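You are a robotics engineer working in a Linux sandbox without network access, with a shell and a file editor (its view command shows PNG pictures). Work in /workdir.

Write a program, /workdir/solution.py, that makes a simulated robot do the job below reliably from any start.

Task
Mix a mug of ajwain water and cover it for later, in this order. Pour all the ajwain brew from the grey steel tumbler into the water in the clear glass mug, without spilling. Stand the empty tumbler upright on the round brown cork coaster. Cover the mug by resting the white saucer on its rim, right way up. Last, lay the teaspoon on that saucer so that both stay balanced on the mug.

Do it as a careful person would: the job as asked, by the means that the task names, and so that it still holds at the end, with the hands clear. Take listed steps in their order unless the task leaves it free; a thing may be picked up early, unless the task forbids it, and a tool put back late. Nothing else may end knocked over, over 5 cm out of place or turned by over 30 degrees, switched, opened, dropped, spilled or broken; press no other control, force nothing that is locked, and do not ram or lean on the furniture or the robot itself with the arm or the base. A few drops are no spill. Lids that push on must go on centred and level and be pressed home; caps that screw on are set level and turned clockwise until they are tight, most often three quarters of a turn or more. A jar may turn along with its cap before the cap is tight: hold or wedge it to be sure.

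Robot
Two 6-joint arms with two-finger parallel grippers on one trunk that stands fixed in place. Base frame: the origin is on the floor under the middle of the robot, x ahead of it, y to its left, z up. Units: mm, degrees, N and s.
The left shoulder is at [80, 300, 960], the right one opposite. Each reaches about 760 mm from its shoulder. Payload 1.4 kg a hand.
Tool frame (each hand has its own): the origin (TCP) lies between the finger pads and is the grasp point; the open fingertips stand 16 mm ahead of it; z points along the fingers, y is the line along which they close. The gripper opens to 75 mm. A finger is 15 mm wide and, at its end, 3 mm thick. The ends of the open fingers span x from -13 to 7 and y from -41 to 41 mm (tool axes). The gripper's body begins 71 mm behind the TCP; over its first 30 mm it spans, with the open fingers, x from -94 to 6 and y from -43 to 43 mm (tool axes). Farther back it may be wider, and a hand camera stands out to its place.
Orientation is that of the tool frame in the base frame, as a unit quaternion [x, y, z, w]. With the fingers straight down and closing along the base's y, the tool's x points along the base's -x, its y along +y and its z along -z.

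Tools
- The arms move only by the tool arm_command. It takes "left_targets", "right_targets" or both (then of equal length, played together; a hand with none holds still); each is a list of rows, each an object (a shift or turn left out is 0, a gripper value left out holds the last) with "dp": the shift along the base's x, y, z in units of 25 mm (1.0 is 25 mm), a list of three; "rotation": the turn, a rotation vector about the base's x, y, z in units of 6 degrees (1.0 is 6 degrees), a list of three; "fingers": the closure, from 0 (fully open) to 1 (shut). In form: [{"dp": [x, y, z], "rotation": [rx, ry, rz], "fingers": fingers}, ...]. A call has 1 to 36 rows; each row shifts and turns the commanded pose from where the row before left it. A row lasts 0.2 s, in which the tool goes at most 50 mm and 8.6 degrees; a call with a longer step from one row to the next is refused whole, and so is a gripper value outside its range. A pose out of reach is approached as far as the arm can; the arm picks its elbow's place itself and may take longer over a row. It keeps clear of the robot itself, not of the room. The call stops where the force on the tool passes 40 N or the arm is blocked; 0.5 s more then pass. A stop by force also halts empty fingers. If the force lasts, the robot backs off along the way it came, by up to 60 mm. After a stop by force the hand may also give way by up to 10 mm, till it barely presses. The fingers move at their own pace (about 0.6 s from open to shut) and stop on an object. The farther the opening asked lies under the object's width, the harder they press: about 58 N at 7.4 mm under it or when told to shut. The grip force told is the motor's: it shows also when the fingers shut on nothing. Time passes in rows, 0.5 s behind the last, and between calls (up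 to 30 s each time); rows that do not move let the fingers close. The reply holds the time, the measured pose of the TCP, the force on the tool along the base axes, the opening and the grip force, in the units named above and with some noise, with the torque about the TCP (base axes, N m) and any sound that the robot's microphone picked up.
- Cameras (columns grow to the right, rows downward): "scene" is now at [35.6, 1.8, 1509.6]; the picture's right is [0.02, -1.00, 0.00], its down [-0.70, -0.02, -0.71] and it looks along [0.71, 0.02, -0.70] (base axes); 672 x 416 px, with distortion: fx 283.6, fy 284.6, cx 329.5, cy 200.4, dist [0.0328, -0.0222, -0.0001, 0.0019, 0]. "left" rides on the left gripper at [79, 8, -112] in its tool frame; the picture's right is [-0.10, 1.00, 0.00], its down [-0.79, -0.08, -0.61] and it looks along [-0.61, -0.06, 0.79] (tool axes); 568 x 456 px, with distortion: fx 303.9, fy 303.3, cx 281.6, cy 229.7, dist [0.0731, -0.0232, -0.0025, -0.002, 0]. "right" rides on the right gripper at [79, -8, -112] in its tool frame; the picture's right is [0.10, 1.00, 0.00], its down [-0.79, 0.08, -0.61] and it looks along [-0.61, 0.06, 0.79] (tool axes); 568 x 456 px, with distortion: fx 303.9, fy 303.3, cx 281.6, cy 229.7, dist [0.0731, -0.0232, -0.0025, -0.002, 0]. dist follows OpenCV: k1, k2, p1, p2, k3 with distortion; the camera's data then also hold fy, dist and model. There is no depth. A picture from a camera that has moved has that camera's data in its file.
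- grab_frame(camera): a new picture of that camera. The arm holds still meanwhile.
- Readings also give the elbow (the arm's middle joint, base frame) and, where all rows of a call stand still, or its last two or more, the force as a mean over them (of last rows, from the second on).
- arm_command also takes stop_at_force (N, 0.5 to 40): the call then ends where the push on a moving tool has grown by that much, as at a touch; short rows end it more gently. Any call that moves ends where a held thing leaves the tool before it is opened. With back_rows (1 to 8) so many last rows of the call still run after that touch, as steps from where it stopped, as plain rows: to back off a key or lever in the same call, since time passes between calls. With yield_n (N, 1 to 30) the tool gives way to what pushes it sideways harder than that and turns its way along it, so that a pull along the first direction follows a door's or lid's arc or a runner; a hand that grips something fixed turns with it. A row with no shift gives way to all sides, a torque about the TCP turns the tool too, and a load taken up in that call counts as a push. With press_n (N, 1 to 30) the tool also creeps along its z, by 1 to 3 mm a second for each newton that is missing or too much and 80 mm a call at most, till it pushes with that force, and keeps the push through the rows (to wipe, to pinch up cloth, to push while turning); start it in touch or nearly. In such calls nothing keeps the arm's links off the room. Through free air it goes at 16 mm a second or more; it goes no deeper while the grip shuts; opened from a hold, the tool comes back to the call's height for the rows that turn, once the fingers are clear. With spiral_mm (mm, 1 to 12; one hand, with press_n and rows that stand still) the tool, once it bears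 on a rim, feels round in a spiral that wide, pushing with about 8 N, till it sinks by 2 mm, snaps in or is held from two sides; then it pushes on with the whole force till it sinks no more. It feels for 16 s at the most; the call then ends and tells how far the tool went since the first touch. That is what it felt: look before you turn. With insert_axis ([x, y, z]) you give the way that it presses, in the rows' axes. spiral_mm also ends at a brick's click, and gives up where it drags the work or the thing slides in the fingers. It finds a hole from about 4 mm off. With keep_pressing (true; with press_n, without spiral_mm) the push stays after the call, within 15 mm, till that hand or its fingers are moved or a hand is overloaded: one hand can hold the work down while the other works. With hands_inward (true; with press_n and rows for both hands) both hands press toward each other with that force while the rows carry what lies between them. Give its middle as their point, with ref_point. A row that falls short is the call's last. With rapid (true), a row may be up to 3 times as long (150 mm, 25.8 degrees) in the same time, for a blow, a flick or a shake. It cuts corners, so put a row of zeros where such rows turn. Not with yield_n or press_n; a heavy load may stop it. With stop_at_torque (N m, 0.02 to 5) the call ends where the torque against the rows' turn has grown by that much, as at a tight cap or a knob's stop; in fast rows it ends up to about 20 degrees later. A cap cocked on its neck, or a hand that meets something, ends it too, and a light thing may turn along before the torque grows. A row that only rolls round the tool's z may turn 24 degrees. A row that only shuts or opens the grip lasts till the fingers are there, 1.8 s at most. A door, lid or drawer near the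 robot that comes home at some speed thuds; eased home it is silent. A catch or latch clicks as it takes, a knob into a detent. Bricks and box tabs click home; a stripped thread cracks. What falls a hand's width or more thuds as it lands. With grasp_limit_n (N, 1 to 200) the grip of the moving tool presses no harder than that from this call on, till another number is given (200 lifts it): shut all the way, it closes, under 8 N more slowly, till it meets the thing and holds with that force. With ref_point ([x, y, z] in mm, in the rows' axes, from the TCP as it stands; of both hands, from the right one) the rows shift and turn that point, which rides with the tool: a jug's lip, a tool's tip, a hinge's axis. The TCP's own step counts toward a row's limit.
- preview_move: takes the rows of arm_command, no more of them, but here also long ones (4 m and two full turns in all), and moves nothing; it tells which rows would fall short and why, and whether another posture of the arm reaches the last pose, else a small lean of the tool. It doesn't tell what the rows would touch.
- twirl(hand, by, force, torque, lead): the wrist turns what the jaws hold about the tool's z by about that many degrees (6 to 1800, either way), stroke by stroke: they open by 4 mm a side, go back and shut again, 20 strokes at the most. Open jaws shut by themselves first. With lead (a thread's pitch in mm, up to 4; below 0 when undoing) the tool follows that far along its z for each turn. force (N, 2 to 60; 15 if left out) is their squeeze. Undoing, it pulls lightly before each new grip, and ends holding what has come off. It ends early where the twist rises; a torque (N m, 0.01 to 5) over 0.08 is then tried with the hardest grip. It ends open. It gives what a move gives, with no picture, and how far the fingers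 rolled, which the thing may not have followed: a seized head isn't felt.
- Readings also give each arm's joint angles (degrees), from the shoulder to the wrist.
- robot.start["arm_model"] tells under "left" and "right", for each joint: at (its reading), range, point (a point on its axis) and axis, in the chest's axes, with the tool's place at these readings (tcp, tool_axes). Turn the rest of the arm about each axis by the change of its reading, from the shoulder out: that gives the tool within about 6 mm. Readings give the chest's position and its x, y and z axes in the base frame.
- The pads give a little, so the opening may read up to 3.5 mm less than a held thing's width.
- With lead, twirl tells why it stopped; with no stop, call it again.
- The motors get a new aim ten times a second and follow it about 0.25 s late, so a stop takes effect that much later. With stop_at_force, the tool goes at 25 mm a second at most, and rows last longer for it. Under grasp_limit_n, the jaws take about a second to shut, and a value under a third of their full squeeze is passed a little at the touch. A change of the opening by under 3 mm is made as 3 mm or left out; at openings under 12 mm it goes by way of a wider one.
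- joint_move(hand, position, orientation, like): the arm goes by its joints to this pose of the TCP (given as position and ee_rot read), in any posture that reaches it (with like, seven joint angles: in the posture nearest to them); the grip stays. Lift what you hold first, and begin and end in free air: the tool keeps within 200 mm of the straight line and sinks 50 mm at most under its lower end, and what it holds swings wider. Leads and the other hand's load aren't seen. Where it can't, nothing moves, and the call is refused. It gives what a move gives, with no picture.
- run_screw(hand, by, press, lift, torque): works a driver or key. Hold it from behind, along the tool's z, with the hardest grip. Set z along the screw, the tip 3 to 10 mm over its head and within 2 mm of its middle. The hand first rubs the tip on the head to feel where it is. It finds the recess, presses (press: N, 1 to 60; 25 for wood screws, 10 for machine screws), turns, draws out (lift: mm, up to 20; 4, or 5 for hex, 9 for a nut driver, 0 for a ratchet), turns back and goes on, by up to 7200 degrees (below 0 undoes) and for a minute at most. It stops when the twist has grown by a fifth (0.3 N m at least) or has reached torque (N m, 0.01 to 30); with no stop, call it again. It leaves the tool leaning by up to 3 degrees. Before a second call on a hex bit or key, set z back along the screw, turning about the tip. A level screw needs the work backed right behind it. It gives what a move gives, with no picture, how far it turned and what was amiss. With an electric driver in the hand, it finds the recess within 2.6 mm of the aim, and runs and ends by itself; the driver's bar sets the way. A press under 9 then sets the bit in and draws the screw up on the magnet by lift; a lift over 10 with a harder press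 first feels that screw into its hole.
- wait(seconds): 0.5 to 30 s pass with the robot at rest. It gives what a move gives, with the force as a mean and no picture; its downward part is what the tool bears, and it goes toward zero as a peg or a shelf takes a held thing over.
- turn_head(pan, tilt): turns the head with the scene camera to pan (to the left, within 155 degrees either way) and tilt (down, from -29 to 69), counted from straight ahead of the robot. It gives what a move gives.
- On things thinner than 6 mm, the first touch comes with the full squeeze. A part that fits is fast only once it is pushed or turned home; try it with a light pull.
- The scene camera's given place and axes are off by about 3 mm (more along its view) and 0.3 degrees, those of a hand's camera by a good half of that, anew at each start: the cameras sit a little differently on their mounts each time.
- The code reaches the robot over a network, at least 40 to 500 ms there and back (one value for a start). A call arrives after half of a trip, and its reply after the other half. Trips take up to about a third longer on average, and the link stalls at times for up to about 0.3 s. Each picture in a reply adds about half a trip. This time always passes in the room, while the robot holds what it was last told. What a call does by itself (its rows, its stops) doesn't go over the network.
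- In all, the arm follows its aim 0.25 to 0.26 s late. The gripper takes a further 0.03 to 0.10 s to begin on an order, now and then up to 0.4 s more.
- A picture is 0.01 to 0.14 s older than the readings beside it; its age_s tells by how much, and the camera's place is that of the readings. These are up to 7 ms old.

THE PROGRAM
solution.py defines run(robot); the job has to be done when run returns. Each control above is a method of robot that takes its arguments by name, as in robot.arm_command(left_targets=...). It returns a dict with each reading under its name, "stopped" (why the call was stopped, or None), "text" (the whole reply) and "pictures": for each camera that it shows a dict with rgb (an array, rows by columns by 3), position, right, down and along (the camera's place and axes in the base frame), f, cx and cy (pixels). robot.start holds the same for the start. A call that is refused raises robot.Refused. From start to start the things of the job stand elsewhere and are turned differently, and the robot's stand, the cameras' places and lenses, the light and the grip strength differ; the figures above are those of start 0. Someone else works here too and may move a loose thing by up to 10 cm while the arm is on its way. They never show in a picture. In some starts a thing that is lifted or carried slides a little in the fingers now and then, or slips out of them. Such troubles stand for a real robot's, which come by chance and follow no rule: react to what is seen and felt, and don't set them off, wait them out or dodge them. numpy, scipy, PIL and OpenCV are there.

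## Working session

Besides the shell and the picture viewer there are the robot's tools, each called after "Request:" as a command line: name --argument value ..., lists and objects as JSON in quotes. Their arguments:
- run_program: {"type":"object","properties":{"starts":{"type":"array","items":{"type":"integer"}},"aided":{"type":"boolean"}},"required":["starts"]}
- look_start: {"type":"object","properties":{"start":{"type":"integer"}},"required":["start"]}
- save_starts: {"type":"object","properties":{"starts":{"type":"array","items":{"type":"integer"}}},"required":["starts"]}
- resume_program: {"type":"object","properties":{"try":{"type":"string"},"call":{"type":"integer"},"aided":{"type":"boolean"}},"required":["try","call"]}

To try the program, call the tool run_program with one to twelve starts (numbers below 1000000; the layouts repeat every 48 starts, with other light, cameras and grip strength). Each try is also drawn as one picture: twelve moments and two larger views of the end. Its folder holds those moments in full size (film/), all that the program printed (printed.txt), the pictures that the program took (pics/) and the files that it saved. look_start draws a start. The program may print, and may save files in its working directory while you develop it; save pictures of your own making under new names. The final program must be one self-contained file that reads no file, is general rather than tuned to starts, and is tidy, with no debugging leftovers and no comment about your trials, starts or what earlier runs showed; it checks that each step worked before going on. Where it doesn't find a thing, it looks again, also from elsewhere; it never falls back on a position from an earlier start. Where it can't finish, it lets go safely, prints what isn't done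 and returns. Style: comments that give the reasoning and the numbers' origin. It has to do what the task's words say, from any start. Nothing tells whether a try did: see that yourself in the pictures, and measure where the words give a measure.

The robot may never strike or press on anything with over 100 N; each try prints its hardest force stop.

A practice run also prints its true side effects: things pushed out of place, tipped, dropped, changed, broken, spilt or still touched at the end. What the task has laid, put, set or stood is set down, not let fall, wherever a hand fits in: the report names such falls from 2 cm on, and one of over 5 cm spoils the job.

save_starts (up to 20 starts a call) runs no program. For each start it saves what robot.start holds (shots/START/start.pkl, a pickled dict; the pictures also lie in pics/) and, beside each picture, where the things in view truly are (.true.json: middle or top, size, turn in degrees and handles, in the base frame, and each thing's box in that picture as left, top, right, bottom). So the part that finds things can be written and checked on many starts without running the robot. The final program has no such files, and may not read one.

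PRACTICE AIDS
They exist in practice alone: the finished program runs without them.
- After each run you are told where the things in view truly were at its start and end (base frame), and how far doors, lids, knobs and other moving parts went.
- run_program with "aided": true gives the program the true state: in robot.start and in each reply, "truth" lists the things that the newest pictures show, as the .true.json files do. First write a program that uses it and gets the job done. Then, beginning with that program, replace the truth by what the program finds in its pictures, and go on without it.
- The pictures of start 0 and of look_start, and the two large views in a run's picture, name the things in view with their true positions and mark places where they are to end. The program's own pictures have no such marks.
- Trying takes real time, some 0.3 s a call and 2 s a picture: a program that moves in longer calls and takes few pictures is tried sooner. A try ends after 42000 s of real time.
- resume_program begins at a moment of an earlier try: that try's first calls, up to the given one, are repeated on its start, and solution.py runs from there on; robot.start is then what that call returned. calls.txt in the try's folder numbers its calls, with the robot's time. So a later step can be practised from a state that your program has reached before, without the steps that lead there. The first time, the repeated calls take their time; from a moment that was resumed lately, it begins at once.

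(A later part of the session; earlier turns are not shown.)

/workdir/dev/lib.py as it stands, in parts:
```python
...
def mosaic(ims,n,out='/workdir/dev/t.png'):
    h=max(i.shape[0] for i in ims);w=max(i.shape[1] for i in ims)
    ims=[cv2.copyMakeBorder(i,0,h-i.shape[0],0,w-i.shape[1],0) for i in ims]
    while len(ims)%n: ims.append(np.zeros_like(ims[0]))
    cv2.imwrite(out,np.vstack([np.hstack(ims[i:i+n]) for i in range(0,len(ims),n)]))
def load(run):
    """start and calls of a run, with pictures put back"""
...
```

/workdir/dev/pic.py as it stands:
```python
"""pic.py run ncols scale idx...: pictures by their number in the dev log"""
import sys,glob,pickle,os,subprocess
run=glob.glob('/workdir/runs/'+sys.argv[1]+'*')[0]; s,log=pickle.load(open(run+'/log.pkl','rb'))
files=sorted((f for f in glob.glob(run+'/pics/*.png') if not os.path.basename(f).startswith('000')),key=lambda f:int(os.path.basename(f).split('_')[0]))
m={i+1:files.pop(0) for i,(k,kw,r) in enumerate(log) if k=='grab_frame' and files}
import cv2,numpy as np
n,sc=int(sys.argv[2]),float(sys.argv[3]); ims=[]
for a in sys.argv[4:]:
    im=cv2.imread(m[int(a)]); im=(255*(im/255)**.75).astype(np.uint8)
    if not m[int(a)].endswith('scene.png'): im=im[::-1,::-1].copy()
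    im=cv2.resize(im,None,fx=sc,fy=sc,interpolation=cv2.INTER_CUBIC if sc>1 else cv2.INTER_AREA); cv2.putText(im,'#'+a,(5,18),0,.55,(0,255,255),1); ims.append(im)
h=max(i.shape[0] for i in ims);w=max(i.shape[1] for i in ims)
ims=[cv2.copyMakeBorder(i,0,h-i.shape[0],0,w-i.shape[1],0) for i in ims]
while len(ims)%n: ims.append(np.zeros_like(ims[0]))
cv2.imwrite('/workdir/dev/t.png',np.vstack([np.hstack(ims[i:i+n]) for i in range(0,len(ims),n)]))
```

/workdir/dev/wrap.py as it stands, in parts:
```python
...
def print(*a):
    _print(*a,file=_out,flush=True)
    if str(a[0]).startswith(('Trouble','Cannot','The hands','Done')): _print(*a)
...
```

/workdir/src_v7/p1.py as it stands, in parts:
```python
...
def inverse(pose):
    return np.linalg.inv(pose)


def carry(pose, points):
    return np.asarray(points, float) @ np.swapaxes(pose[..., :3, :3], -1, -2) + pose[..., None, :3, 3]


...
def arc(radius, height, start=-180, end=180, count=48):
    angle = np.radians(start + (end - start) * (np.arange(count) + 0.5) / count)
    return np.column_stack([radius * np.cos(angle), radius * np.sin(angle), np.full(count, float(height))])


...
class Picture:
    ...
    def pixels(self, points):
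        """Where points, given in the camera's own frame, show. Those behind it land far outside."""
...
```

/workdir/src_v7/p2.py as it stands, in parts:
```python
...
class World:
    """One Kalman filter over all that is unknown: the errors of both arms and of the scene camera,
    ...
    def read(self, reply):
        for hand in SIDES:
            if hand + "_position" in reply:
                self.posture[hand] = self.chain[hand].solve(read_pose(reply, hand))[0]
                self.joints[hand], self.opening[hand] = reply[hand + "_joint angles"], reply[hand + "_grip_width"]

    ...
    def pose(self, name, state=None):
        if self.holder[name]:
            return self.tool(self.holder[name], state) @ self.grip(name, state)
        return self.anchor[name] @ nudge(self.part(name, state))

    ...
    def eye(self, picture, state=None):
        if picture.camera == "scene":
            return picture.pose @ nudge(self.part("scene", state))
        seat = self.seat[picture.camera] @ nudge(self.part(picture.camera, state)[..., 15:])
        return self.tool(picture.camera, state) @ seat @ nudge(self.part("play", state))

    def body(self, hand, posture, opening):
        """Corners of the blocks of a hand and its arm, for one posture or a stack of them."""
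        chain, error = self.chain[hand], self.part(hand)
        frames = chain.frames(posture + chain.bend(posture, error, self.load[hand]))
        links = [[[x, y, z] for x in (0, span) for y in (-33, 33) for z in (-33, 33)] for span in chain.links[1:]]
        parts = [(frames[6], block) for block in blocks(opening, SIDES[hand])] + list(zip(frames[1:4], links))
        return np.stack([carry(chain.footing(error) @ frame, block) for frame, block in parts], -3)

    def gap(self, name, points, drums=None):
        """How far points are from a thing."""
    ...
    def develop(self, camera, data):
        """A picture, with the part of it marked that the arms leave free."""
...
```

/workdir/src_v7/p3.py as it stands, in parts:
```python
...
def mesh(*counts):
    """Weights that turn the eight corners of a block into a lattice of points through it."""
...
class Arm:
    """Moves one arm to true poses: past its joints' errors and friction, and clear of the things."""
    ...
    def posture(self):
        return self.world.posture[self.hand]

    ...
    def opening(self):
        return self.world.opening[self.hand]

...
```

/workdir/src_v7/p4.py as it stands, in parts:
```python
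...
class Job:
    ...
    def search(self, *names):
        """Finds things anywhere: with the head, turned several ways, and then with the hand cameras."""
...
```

```bash
cd /workdir/runs; sed -n '/PICK saucer/,/Trouble: the teaspoon slipped/p' 036_start124/dev.txt | cut -c1-190 | sed 's/err \[[^]]*\]//'
```

```text
PICK saucer left 0
     #96 scene sau+ coa+ tum+
     #97 left  sau+ mug+
     #100 scene sau+ coa+ tum+ mug+
     #101 left  sau+
 242 #103 line    l  w 21.9 | est [ 515.8 -235.1  920.3] 0 | true [ 521 -232  920] tilt 0 yaw -114.0
 242 #104 settle  l  w 21.9 | est [ 515.8 -235.1  920.3] 0 | true [ 521 -232  920] tilt 0 yaw -114.0
 244 #106 jaws0   l  w 1.4 | est [ 515.8 -235.1  920.3] 0 | true [ 522 -234  922] tilt 4 yaw -115.0
 247 #108 line    l  w 1.4 | est [ 515.5 -235.3  944.1] 1 | true [ 520 -232  936] tilt 8 yaw -116.0
     #109 grip  sau w1.4 [ 0.  1. -3.  7.  2.  1.]  lean 8
fetch saucer 0.9821359146917743 0 False
     #111 grip  sau w0.9 [ 1. -0.  3.  0.  1. -0.]  lean 1
     #112 scene sau+ coa+ tum+  find-mug?
     #113 left  sau+ mug+ d[0.7 1.3 5.4 6.7 2.1 1.1]
 257 #115 line    l  w 0.9 | est [ 581.5  -21.5 1025. ] 1 | true [ 586  -19 1024] tilt 1 yaw -99.0
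SET saucer [591.7 -28.4 998.9] lean 0 pitch 21
 259 #117 line    l  w 0.9 | est [ 592.   -29.2 1013.5] 0 | true [ 596  -26 1013] tilt 0 yaw -99.0
 259 #118 settle  l  w 0.9 | est [ 592.   -29.2 1013.5] 0 | true [ 596  -26 1013] tilt 0 yaw -99.0
 261 #120 line    l  w 0.7 | est [ 591.8  -28.5 1008.4] 0 | true [ 596  -26 1008] tilt 1 yaw -99.0
 264 #123 jaws22  l  w 21.8 | est [ 591.9  -28.6 1008.9] 0 | true [ 596  -26 1008] tilt 1 yaw -99.0
 267 #125 line    l  w 21.8 | est [ 591.9  -28.6 1008.9] 0 | true [ 596  -26 1008] tilt 1 yaw -99.0
     #128 scene sau+ coa+ tum+0.74 mug+ tea+
     #129 scene sau+ coa+ tum+ mug+ tea+
fetch teaspoon 88.00108362436555 9.440082665541496 False
PICK teaspoon left 0
     #132 scene sau+ mug+ tea+
     #133 left  sau+ mug+ tea+
     #135 scene sau+ mug+ tea+
     #136 left  sau+ mug+0.71 tea+
 310 #139 line    l  w 29.8 | est [487.7  18.8 917. ] 0 yaw -107 | true [492  20 918] tilt 0 yaw -109.0
 310 #140 settle  l  w 29.8 | est [487.7  18.8 917. ] 0 yaw -107 | true [492  20 918] tilt 0 yaw -109.0
 312 #142 line    l  w 29.8 | est [487.7  18.8 917. ] 0 yaw -107 | true [492  20 918] tilt 0 yaw -109.0
 314 #144 jaws0   l  w 1.5 | est [487.7  18.8 917. ] 0 yaw -107 | true [501  17 921] tilt 85 yaw -105.0
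 316 #146 jaws30  l  w 29.6 | est [487.7  18.8 917. ] 0 yaw -107 | true [490  19 918] tilt 13 yaw -109.0
 319 #148 line    l  w 29.6 | est [487.7  18.8 917. ] 0 yaw -107 | true [490  19 918] tilt 13 yaw -109.0
fetch teaspoon 103.61128351688203 9.425125921825552 False
PICK teaspoon left 6
 331 #150 jaws30  l  w 29.6 | est [487.7  18.8 917. ] 0 yaw -107 | true [490  19 918] tilt 13 yaw -109.0
     #152 scene sau+  find-tea? MOVED teaspoon [-2. -1.  0.]
     #153 left  sau+ mug+ tea+
     #155 scene sau+ mug+ tea+
     #156 left  sau+ mug+0.72 tea+
 347 #159 line    l  w 29.6 | est [484.9  15.2 917. ] 0 yaw -104 | true [490  19 918] tilt 13 yaw -109.0
 347 #160 settle  l  w 29.6 | est [484.9  15.2 917. ] 0 yaw -104 | true [490  19 918] tilt 13 yaw -109.0
 349 #162 line    l  w 29.6 | est [484.9  15.2 917. ] 0 yaw -104 | true [490  19 918] tilt 13 yaw -109.0
 351 #164 jaws0   l  w 1.7 | est [484.9  15.2 917. ] 0 yaw -104 | true [495  17 921] tilt 85 yaw -103.0
 352 #166 jaws30  l  w 29.8 | est [484.9  15.2 917. ] 0 yaw -104 | true [483  19 918] tilt 18 yaw -113.0
 355 #168 line    l  w 29.8 | est [484.9  15.2 917. ] 0 yaw -104 | true [483  19 918] tilt 18 yaw -113.0
fetch teaspoon 92.46453718401825 9.427855569261826 False
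PICK teaspoon left 6
 369 #170 jaws30  l  w 29.8 | est [484.9  15.2 917. ] 0 yaw -104 | true [483  19 918] tilt 18 yaw -113.0
     #172 scene sau+  find-tea? MOVED teaspoon [-7.  0.  0.]
     #173 left  sau+ mug+ tea+
     #175 scene sau+ mug+ tea+
     #176 left  sau- mug+  find-tea?
 386 #179 line    l  w 29.8 | est [480.6  22.8 917. ] 0 yaw -107 | true [483  19 918] tilt 18 yaw -113.0
 388 #181 settle  l  w 29.8 | est [480.6  22.8 917. ] 0 yaw -107 | true [483  19 918] tilt 18 yaw -113.0
 389 #183 line    l  w 29.8 | est [480.6  22.8 917. ] 0 yaw -107 | true [483  19 918] tilt 18 yaw -113.0
 391 #185 jaws0   l  w 1.9 | est [480.6  22.8 917. ] 0 yaw -107 | true [489  15 923] tilt 86 yaw -105.0
 393 #187 jaws30  l  w 29.9 | est [480.6  22.8 917. ] 0 yaw -107 | true [477  18 918] tilt 18 yaw -114.0
 396 #189 line    l  w 29.9 | est [480.6  22.8 917. ] 0 yaw -107 | true [477  18 918] tilt 18 yaw -114.0
fetch teaspoon 93.36812572856056 9.430305162695616 False
PICK teaspoon left 6
 408 #191 jaws30  l  w 29.9 | est [480.6  22.8 917. ] 0 yaw -107 | true [477  18 918] tilt 18 yaw -114.0
     #193 scene sau+  find-tea? MOVED teaspoon [-6. -1.  0.]
     #194 left  sau+ mug+ tea+
     #196 scene sau+ mug+ tea+
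     #197 left  sau- mug+  find-tea?
 425 #200 line    l  w 29.9 | est [475.1  20.9 917. ] 0 yaw -110 | true [477  18 918] tilt 18 yaw -114.0
 425 #201 settle  l  w 29.9 | est [475.1  20.9 917. ] 0 yaw -110 | true [477  18 918] tilt 18 yaw -114.0
 427 #203 line    l  w 29.9 | est [475.1  20.9 917. ] 0 yaw -110 | true [477  18 918] tilt 18 yaw -114.0
 429 #205 jaws0   l  w 1.9 | est [475.1  20.9 917. ] 0 yaw -110 | true [483  15 921] tilt 86 yaw -107.0
 430 #207 jaws30  l  w 29.8 | est [475.1  20.9 917. ] 0 yaw -110 | true [476  16 918] tilt 13 yaw -118.0
 433 #209 line    l  w 29.9 | est [475.1  20.9 917. ] 0 yaw -110 | true [476  16 918] tilt 13 yaw -118.0
fetch teaspoon 92.64296393924761 9.431709478738608 False
PICK teaspoon right 21
     #214 scene coa+ tum+ tea+ MOVED teaspoon [-1. -2.  0.]
     #215 right sau+ coa+ tum+ mug+ tea+
     #217 scene coa+ tum+0.72  find-tea? MOVED teaspoon [50. 71.  0.]
     #218 right mug+ tea- find-tea=[51.  70.3]
fetch teaspoon 156.76368154789103 9.476952554032891 False
PICK teaspoon right 3
     #221 scene tum- find-tum?  find-tea?
     #222 right sau+ coa+ tum+ mug+ tea+
     #224 scene coa+ tum+  find-tea?
     #225 right coa+ tum+ tea+
 494 #228 line    r  w 30.3 | est [522.2  85.  917. ] 0 yaw -116 | true [526  87 918] tilt 13 yaw -119.0
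 496 #230 settle  r  w 30.3 | est [522.2  85.  917. ] 0 yaw -116 | true [526  87 918] tilt 13 yaw -119.0
 497 #232 line    r  w 30.3 | est [522.2  85.  917. ] 0 yaw -116 | true [526  87 918] tilt 13 yaw -119.0
 499 #234 jaws0   r  w 7.7 | est [522.2  85.  917. ] 0 yaw -116 | true [519  92 918] tilt 11 yaw -131.0
 502 #236 line    r  w 7.7 | est [515.5  89.3 944.9] 0 yaw -128 | true [519  91 947] tilt 11 yaw -131.0
fetch teaspoon 16.10402695984791 0 False
     #240 scene sau- find-sau? coa+ tum+ mug+ MOVED saucer [  52. -103.  -88.]
     #241 right sau- find-sau? tum+
     #243 left  sau- find-sau?
     #245 left  sau- find-sau? tum+
   [248] arm_command stopped=stopped in row 23 (right hand): the held thing left the tool; the commanded pose is now the measured one 
Trouble: the teaspoon slipped out of the fingers.
```

View /workdir/runs/036_start124/film.png

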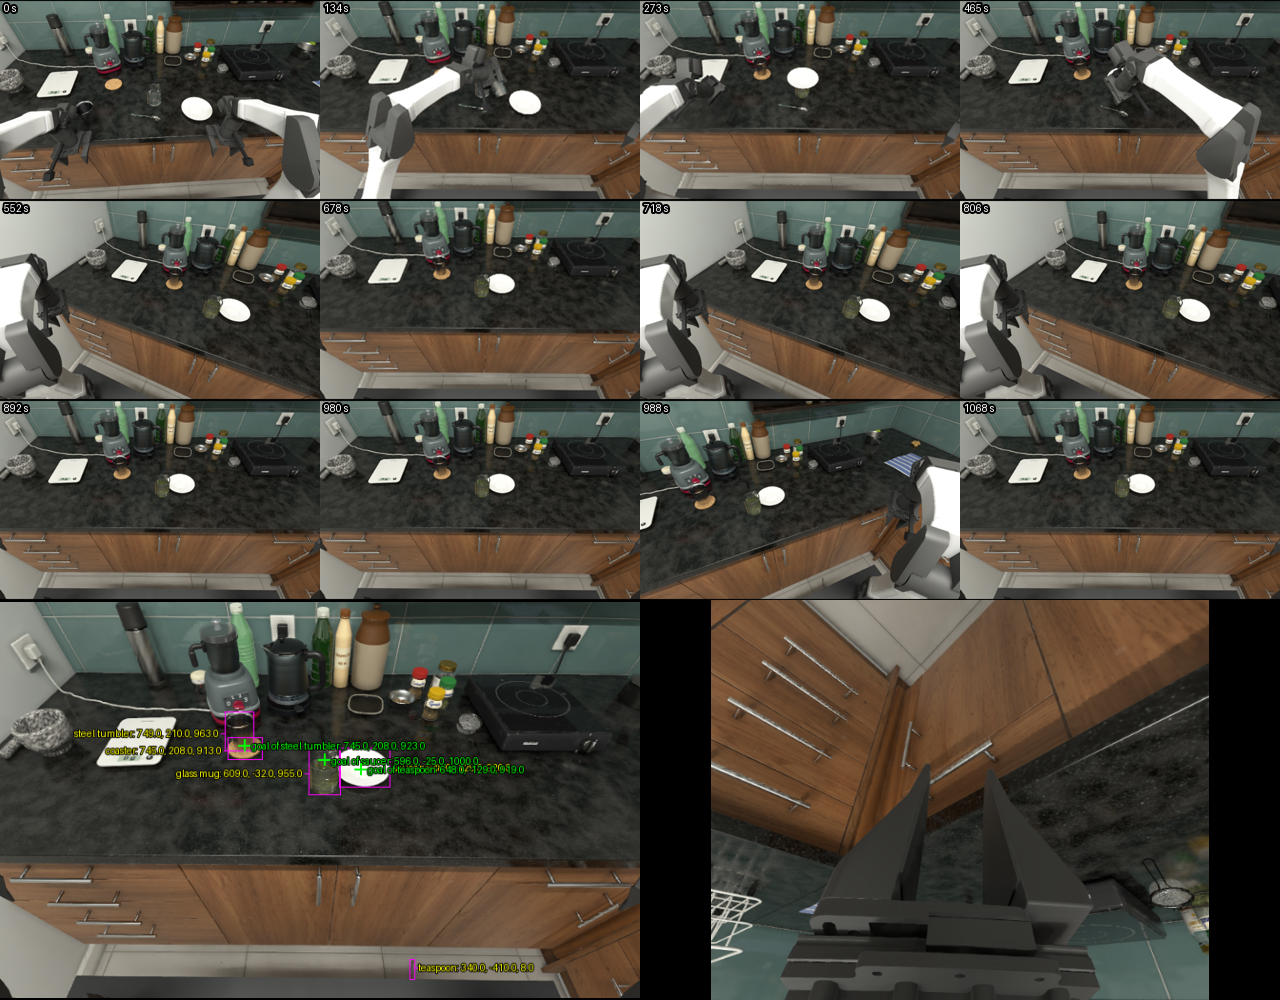

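```bash
cd /workdir/dev; python pic.py 036_start124 4 0.6 142 144 162 164 224 228 232 236
```

```text
(no output)
```

View /workdir/dev/t.png

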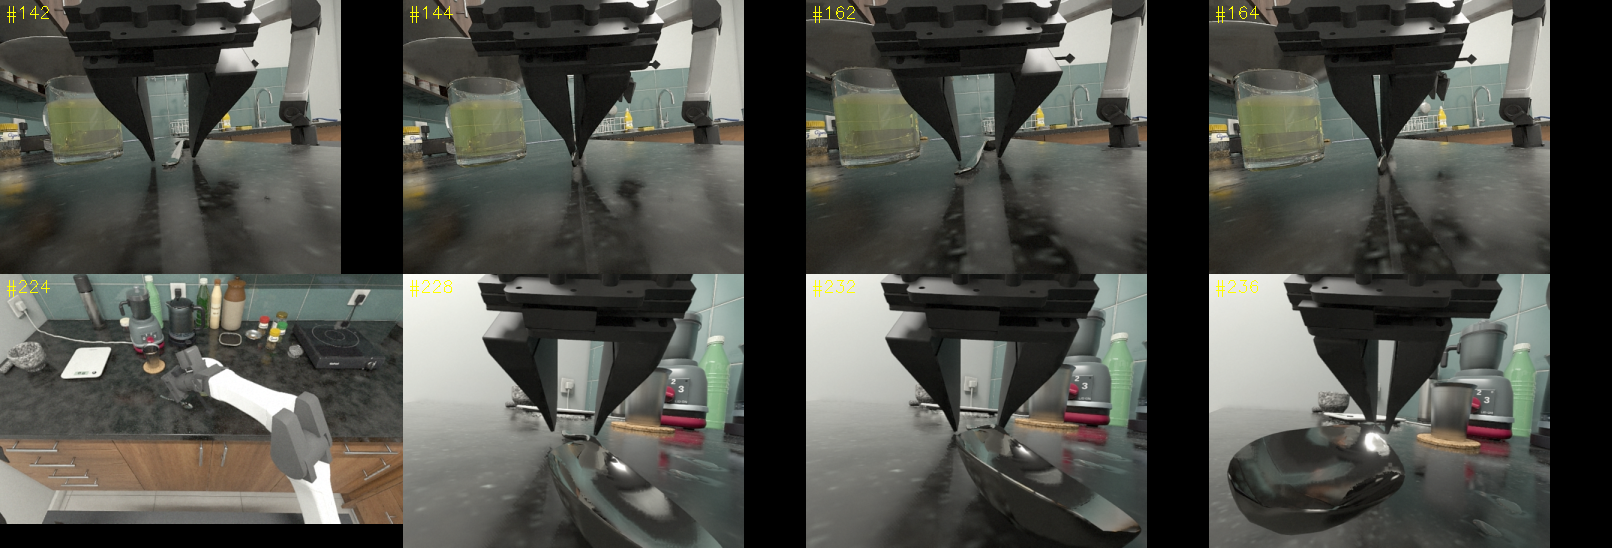

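```bash
cd /workdir/dev; cat > c38.py <<'EOF'
"""modelled gap of each body block to a thing along the calls"""
from lib import *
run=glob.glob('/workdir/runs/'+sys.argv[1])[0]; a,b=int(sys.argv[2]),int(sys.argv[3]); hand,name=sys.argv[4:6]
sn=pickle.load(open(run+'/snap.pkl','rb')); s,log=pickle.load(open(run+'/log.pkl','rb')); w=World(s)
for n in range(1,b+1):
    k,kw,r=log[n-1]
    if n in sn: w.__dict__.update(copy.deepcopy(sn[n][1]))
    if isinstance(r,dict): w.read(r)
    if n>=a and k=='arm_command' and hand+'_targets' in kw:
        pts=mesh(10,10,10)@w.body(hand,w.posture[hand],w.opening[hand]); pts2=Arm.LATTICE@w.body(hand,w.posture[hand],w.opening[hand])
        print(n,len(kw[hand+'_targets']),np.array([w.gap(name,p).min() for p in pts]).round().astype(int),'coarse %.0f'%min(w.gap(name,p).min() for p in pts2),r[hand+'_wrist_force'],w.posture[hand].round(),[l for l in r['text'].split('\n') if 'ound' in l or 'heard' in l])
print(w.chain[hand].links)
EOF
python c38.py 036_start124 210 240 right saucer; ls ../runs/036_start124/film
```

```text
212 2 [465 488 511 478 475 524 527 474 514 510] coarse 465 [0.4, 0.1, -0.4] [ -47. -102.   83.   90.   -3.   -1.] []
213 34 [112 154 167  94 126  71 104 391 259 218] coarse 71 [3.5, 2.4, 2.9] [ 39. -66.  49.  73.  -2.   1.] []
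216 7 [ 27  68  85  66  68  23  25 352 179 135] coarse 25 [-0.6, 0.5, 1.2] [ 36. -57.  51.  65.   7. -17.] []
219 2 [ 27  68  85  67  68  23  25 352 179 135] coarse 25 [-1.7, -0.2, 0.9] [ 36. -57.  51.  65.   7. -17.] []
220 9 [ 96 137 150  94 121  64  91 343 231 190] coarse 65 [-0.9, -2.8, -0.9] [ 46. -54.  37.  68. -14.  16.] []
223 9 [  9  37  51  73  73  24  20 343 147  95] coarse 12 [1.3, 1.8, 2.0] [ 39. -54.  57.  33.   9.  -9.] []
226 4 [  8  36  49  73  73  24  19 336 143  93] coarse 11 [-8.2, -6.8, -2.5] [ 39. -53.  55.  34.   8.  -9.] []
227 16 [ 13  23  39  94  85  55  36 283  89  45] coarse 13 [-5.8, -4.9, -1.3] [ 41. -39.  41.  34.   7.  -8.] []
229 3 [ 12  22  39  94  84  55  36 282  87  43] coarse 12 [3.3, 2.4, 3.6] [ 40. -39.  41.  34.   8.  -8.] []
231 3 [ 13  23  40  95  85  56  37 283  87  43] coarse 13 [-0.5, -1.6, 2.7] [ 41. -39.  42.  33.   8.  -8.] []
233 2 [ 13  23  40  86  75  64  46 283  87  43] coarse 13 [-1.2, -1.0, 0.9] [ 41. -39.  42.  33.   8.  -8.] []
235 8 [  8  23  37  75  67  52  36 284 107  61] coarse 8 [-5.4, -4.1, -1.1] [ 40. -40.  36.  39.   8.  -8.] []
238 22 [ 72 105  48  30  64  30  64 331 193 147] coarse 30 [-3.4, -1.0, -2.2] [ 28. -51.  36.  43.  -2.   0.] []
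[np.float64(20.000249998437518), np.float64(263.952779867915), np.float64(252.22660446511188), np.float64(73.9991790689995)]
00_0s.png
01_134s.png
02_273s.png
03_465s.png
04_552s.png
05_678s.png
06_718s.png
07_806s.png
08_892s.png
09_980s.png
10_988s.png
11_1068s.png
```

```bash
cd /workdir/dev; cat > c39.py <<'EOF'
"""blocks of the arms drawn over scene pictures"""
from lib import *
def get(run,n):
    run=glob.glob('/workdir/runs/'+run)[0]
    sn=pickle.load(open(run+'/snap.pkl','rb')); s,log=pickle.load(open(run+'/log.pkl','rb')); w=World(s)
    files=sorted((f for f in glob.glob(run+'/pics/*.png') if not os.path.basename(f).startswith('000')),key=lambda f:int(os.path.basename(f).split('_')[0]))
    m={i+1:files.pop(0) for i,(k,kw,r) in enumerate(log) if k=='grab_frame' and files}
    cam,st=sn[n]; w.__dict__.update(copy.deepcopy(st)); d=log[n-1][2]['pictures'][cam]; d['rgb']=cv2.imread(m[n])[...,::-1]
    return w,w.develop(cam,d),d['rgb']
if __name__=='__main__':
    ims=[]
    for a in sys.argv[1:]:
        run,n,hand=a.split(':'); w,pic,rgb=get(run,int(n)); z=4
        im=cv2.resize((255*(rgb[...,::-1]/255)**.55).astype(np.uint8),None,fx=z,fy=z,interpolation=cv2.INTER_CUBIC)
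        C=carry(inverse(w.eye(pic)),w.body(hand,w.posture[hand],w.opening[hand]))
        for i,c in enumerate(C):
            cv2.polylines(im,[cv2.convexHull(((pic.pixels(c)+.5)*z).astype(np.int32))],True,[(0,255,0),(0,255,255),(255,0,255)][min(i,2)] if i<3 else (255,160,0),1)
        if 'saucer' in w.anchor: cv2.polylines(im,[((pic.pixels(carry(inverse(w.eye(pic))@w.pose('saucer'),arc(75,19)))+.5)*z).astype(np.int32)],True,(0,0,255),1)
        c=(pic.pixels(C[0]).mean(0)*z).astype(int); x0=max(c[0]-260,0); y0=max(c[1]-230,0); ims.append(im[y0:y0+460,x0:x0+520])
    mosaic(ims,3)
EOF
python c39.py 036_start124:224:right 036_start124:217:right 036_start124:135:left
```

```text
(no output)
```

View /workdir/dev/t.png

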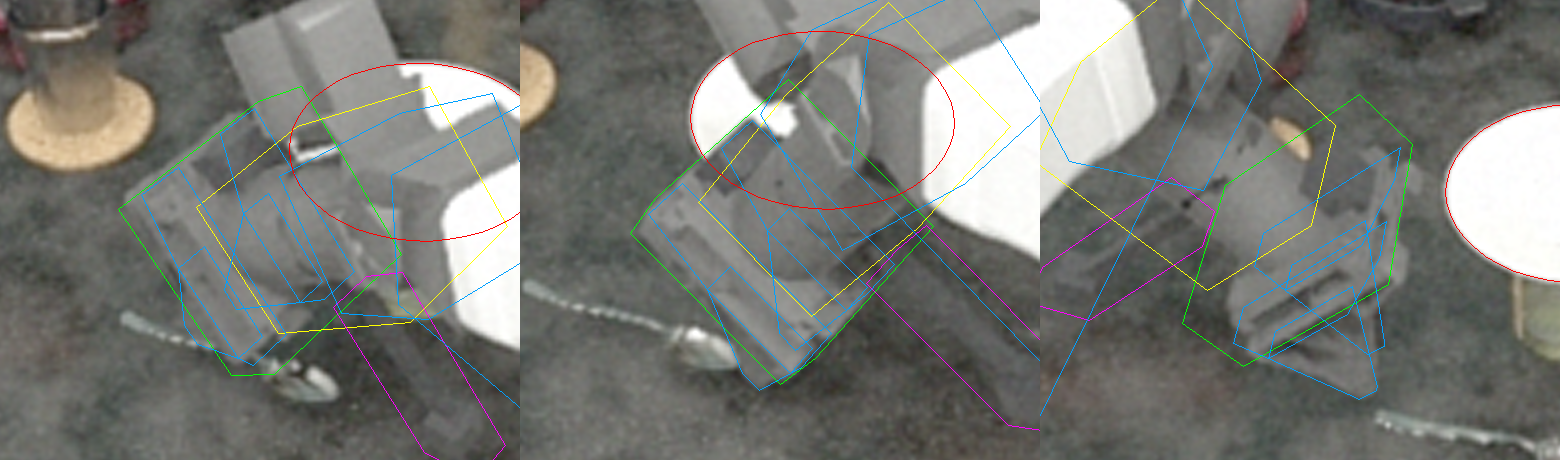

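```bash
cd /workdir/dev; python - <<'EOF'
import pickle,glob,collections
s,log=pickle.load(open('/workdir/runs/036_start124/log.pkl','rb'))
keys=collections.Counter(k for _,_,r in log if isinstance(r,dict) for k in r); print(dict(keys))
for run in sorted(glob.glob('/workdir/runs/03[6]*')+glob.glob('/workdir/runs/02[1-3]*')):
    s,log=pickle.load(open(run+'/log.pkl','rb'))
    for i,(k,kw,r) in enumerate(log):
        if isinstance(r,dict):
            for l in r['text'].split('\n'):
                if any(w in l for w in ('thud','sound','heard','click')): print(run[-12:],i+1,k,l[:150])
s,log=pickle.load(open('/workdir/runs/036_start124/log.pkl','rb'))
for n in range(214,242):
    r=log[n-1][2]
    for t in r.get('truth',[]):
        if t['name']=='saucer' and log[n-1][0]=='grab_frame': print(n,t['centre'],t['tilt'])
EOF
```

```text
{'stopped': 468, 'text': 468, 'clock': 239, 'left_position': 239, 'left_ee_rot': 239, 'left_wrist_force': 239, 'left_ft_torque': 239, 'left_grip_width': 239, 'left_grip_force': 239, 'left_joint angles': 239, 'left_elbow': 239, 'right_position': 239, 'right_ee_rot': 239, 'right_wrist_force': 239, 'right_ft_torque': 239, 'right_grip_width': 239, 'right_grip_force': 239, 'right_joint angles': 239, 'right_elbow': 239, 'chest position': 239, 'chest axes': 239, 'head pan, tilt': 239, 'truth': 468, 'pictures': 468, "left joints allow a turn about the tool's z of": 137, "right joints allow a turn about the tool's z of": 68, 'taken': 229, 'left_mean force': 25, 'right_mean force': 25, 'heard': 1, 'stopped in row 23 (right hand)': 1}
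s/022_start5 104 arm_command heard: thud, thud
/023_start11 150 arm_command heard: thud, thud
036_start124 248 arm_command heard: thud, thud
214 [596.0, -26.0, 1008.0] 1
215 [596.0, -26.0, 1008.0] 1
217 [596.0, -26.0, 1008.0] 1
218 [596.0, -26.0, 1008.0] 1
221 [596.0, -26.0, 1008.0] 1
222 [596.0, -26.0, 1008.0] 1
224 [596.0, -26.0, 1008.0] 1
225 [596.0, -26.0, 1008.0] 1
228 [596.0, -26.0, 1008.0] 1
230 [596.0, -26.0, 1008.0] 1
232 [596.0, -26.0, 1008.0] 1
234 [596.0, -26.0, 1008.0] 1
236 [596.0, -26.0, 1008.0] 1
237 [596.0, -26.0, 1008.0] 1
239 [648.0, -129.0, 920.0] 0
240 [648.0, -129.0, 920.0] 0
241 [648.0, -129.0, 920.0] 0
```

```bash
cd /workdir/runs; python - <<'EOF'
import glob,re
for r in sorted(glob.glob('02[0-3]_*')+glob.glob('036_*')):
    L=open(r+'/dev.txt').read().split('\n'); o=[]
    for l in L:
        if l.startswith('PICK tumbler'): o.append('g'+l.split()[-1]+':')
        m=re.search(r'grip  tum w([\d.]+).* d(-?\d+) h(\d+) p(-?\d+)',l)
        if m:
            v=(float(m.group(1)),int(m.group(2)),int(m.group(3)),int(m.group(4)))
            if isinstance(o[-1],str) or abs(v[1]-o[-1][1])>2 or abs(v[0]-o[-1][0])>1 or abs(v[2]-o[-1][2])>4: o.append(v)
    o=[x for i,x in enumerate(o) if not(isinstance(x,str) and (i+1==len(o) or isinstance(o[i+1],str)))]
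    if any(not isinstance(x,str) and (x[1]<5 or x[0]<63.5) for x in o): print(r.replace('start',''),' '.join(x if isinstance(x,str) else '%.1f/d%d/h%d/p%d'%x for x in o))
EOF
grep -B14 -A3 "does not reach" 036_start31/dev.txt | cut -c1-150;  grep -B16 "Trouble: the saucer" 036_start11/dev.txt | cut -c1-170 | sed 's/err \[[^]]*\]//'
```

```text
020_22 g2: 65.8/d0/h49/p21
020_24 g0: 67.1/d7/h31/p29 g2: 65.7/d7/h50/p15 63.8/d7/h53/p14 61.9/d2/h48/p9 60.6/d1/h43/p4 g2: 66.2/d8/h52/p23
020_30 g0: 65.0/d9/h30/p26 62.1/d8/h31/p25 g3: 63.4/d-6/h62/p15
020_34 g0: 66.8/d6/h31/p29 65.8/d9/h31/p28 g1: 65.0/d8/h41/p22 62.9/d7/h40/p17
020_40 g0: 67.3/d9/h33/p28 g2: 65.9/d4/h51/p20
021_1 g0: 65.4/d7/h32/p28 61.1/d7/h29/p27 60.5/d3/h27/p24
021_30 g0: 67.9/d10/h30/p29 g3: 72.0/d2/h63/p24
021_34 g0: 69.2/d7/h30/p30 g1: 61.9/d10/h37/p21 g1: 65.8/d6/h40/p23
021_40 g0: 67.3/d9/h30/p29 g2: 65.5/d4/h49/p21 63.0/d2/h47/p18
022_6 g0: 61.9/d11/h32/p23
023_113 g0: 62.4/d8/h31/p26
036_11 g0: 65.0/d7/h32/p27 62.4/d9/h31/p23 62.4/d6/h33/p22
036_119 g0: 65.1/d17/h48/p8 64.0/d14/h48/p7 61.9/d11/h41/p8
036_5 g0: 62.1/d8/h28/p24 63.9/d-1/h53/p15 63.9/d-4/h55/p14 62.4/d-6/h54/p12
 297 #153 settle  r err [ 0.4 -0.6 -3.2 -0.1  0.4 -0.3] w 1.6 | est [ 661.3 -168.3 1012.7] 0 | true [ 665 -166 1012] tilt 1 yaw 92.0
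 299 #155 line    r err [ 0.2 -0.2  1.1  0.1 -0.4  0. ] w 1.6 | est [ 661.1 -167.4 1008.2] 0 | true [ 665 -164 1009] tilt 0 yaw 92.0
 302 #158 jaws22  r  w 21.4 | est [ 661.2 -167.4 1008.5] 0 | true [ 665 -164 1008] tilt 1 yaw 92.0
 305 #160 line    r err [-0.6 -2.  -2.5  0.1  0.4 -0. ] w 21.4 | est [ 661.2 -167.4 1008.5] 0 | true [ 665 -164 1008] tilt 1 yaw 92.0
     #162 scene sau+ coa+ tum+ mug+ tea+
     #163 scene sau+ coa+ tum+ mug+ tea+
fetch teaspoon 12.693159222534671 11.085122916364973 False
PICK teaspoon right 15
     #166 scene sau+ coa+ tum+ mug+  find-tea?
     #167 right sau+ coa+ tum+ mug+ tea+
     #169 scene sau+ coa+ tum+ mug+  find-tea? MOVED teaspoon [ 62. -84.   0.]
     #170 right coa+ tum+ tea- find-tea?
     #172 left  sau- mug+0.73  find-tea?
     #174 left  sau+ mug+ tea- find-tea?
Trouble: the right arm does not reach that far.
 350 #178 jaws30  r  w 30.4 | est [ 368.7 -132.4  917. ] 0 yaw -91 | true [ 435 -210  918] tilt 5 yaw -114.0
 354 #180 line    r err [-0.2 -0.4  0.5 -0.2  0.1 -0.1] w 30.4 | est [ 368.7 -132.4  917. ] 0 yaw -91 | true [ 435 -210  918] tilt 5 yaw -114.0
     #182 scene sau+ coa+ tum+ mug+ tea- find-tea=[ 62.5 -76.3]
 244 #107 settle  r  w 21.6 | est [ 576.5 -201.3  920. ] 0 | true [ 590 -201  920] tilt 0 yaw 105.0
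 246 #109 jaws0   r  w 1.6 | est [ 576.5 -201.3  920. ] 0 | true [ 592 -201  922] tilt 3 yaw 105.0
 248 #111 line    r  w 1.6 | est [ 578.  -200.8  953.4] 1 | true [ 591 -200  946] tilt 6 yaw 106.0
     #112 grip  sau w1.6 [ 1. -0. -1. -6.  1.  0.]  lean 5
fetch saucer 0.6904624458862728 0 False
     #114 grip  sau w1.6 [-12.  -2. -15.  -1.   8.   4.]  lean 2
     #115 scene sau+ coa+ tum+  find-mug?
     #116 right sau- mug+ tea+
 262 #118 line    r  w 1.6 | est [ 573.9   -0.9 1032.7] 0 | true [ 595    0 1028] tilt 3 yaw 124.0
SET saucer [584.3   2.  999.4] lean 0 pitch 22
 263 #120 line    r  w 1.6 | est [ 584.8    2.7 1019.6] 0 | true [ 604    6 1016] tilt 3 yaw 124.0
 263 #121 settle  r  w 1.6 | est [ 584.8    2.7 1019.6] 0 | true [ 604    6 1016] tilt 3 yaw 124.0
 266 #123 line    r  w 1.6 | est [ 584.6    1.8 1013.5] 1 | true [ 605    5 1011] tilt 3 yaw 124.0
 268 #126 jaws22  r  w 21.6 | est [ 584.8    1.9 1009.4] 0 | true [ 604    5 1009] tilt 6 yaw 124.0
 271 #128 line    r  w 21.6 | est [ 584.8    1.9 1009.4] 0 | true [ 604    5 1009] tilt 6 yaw 124.0
     #131 scene sau+ coa+ tum+ mug+ tea+
Trouble: the saucer does not sit well on the mug.
```

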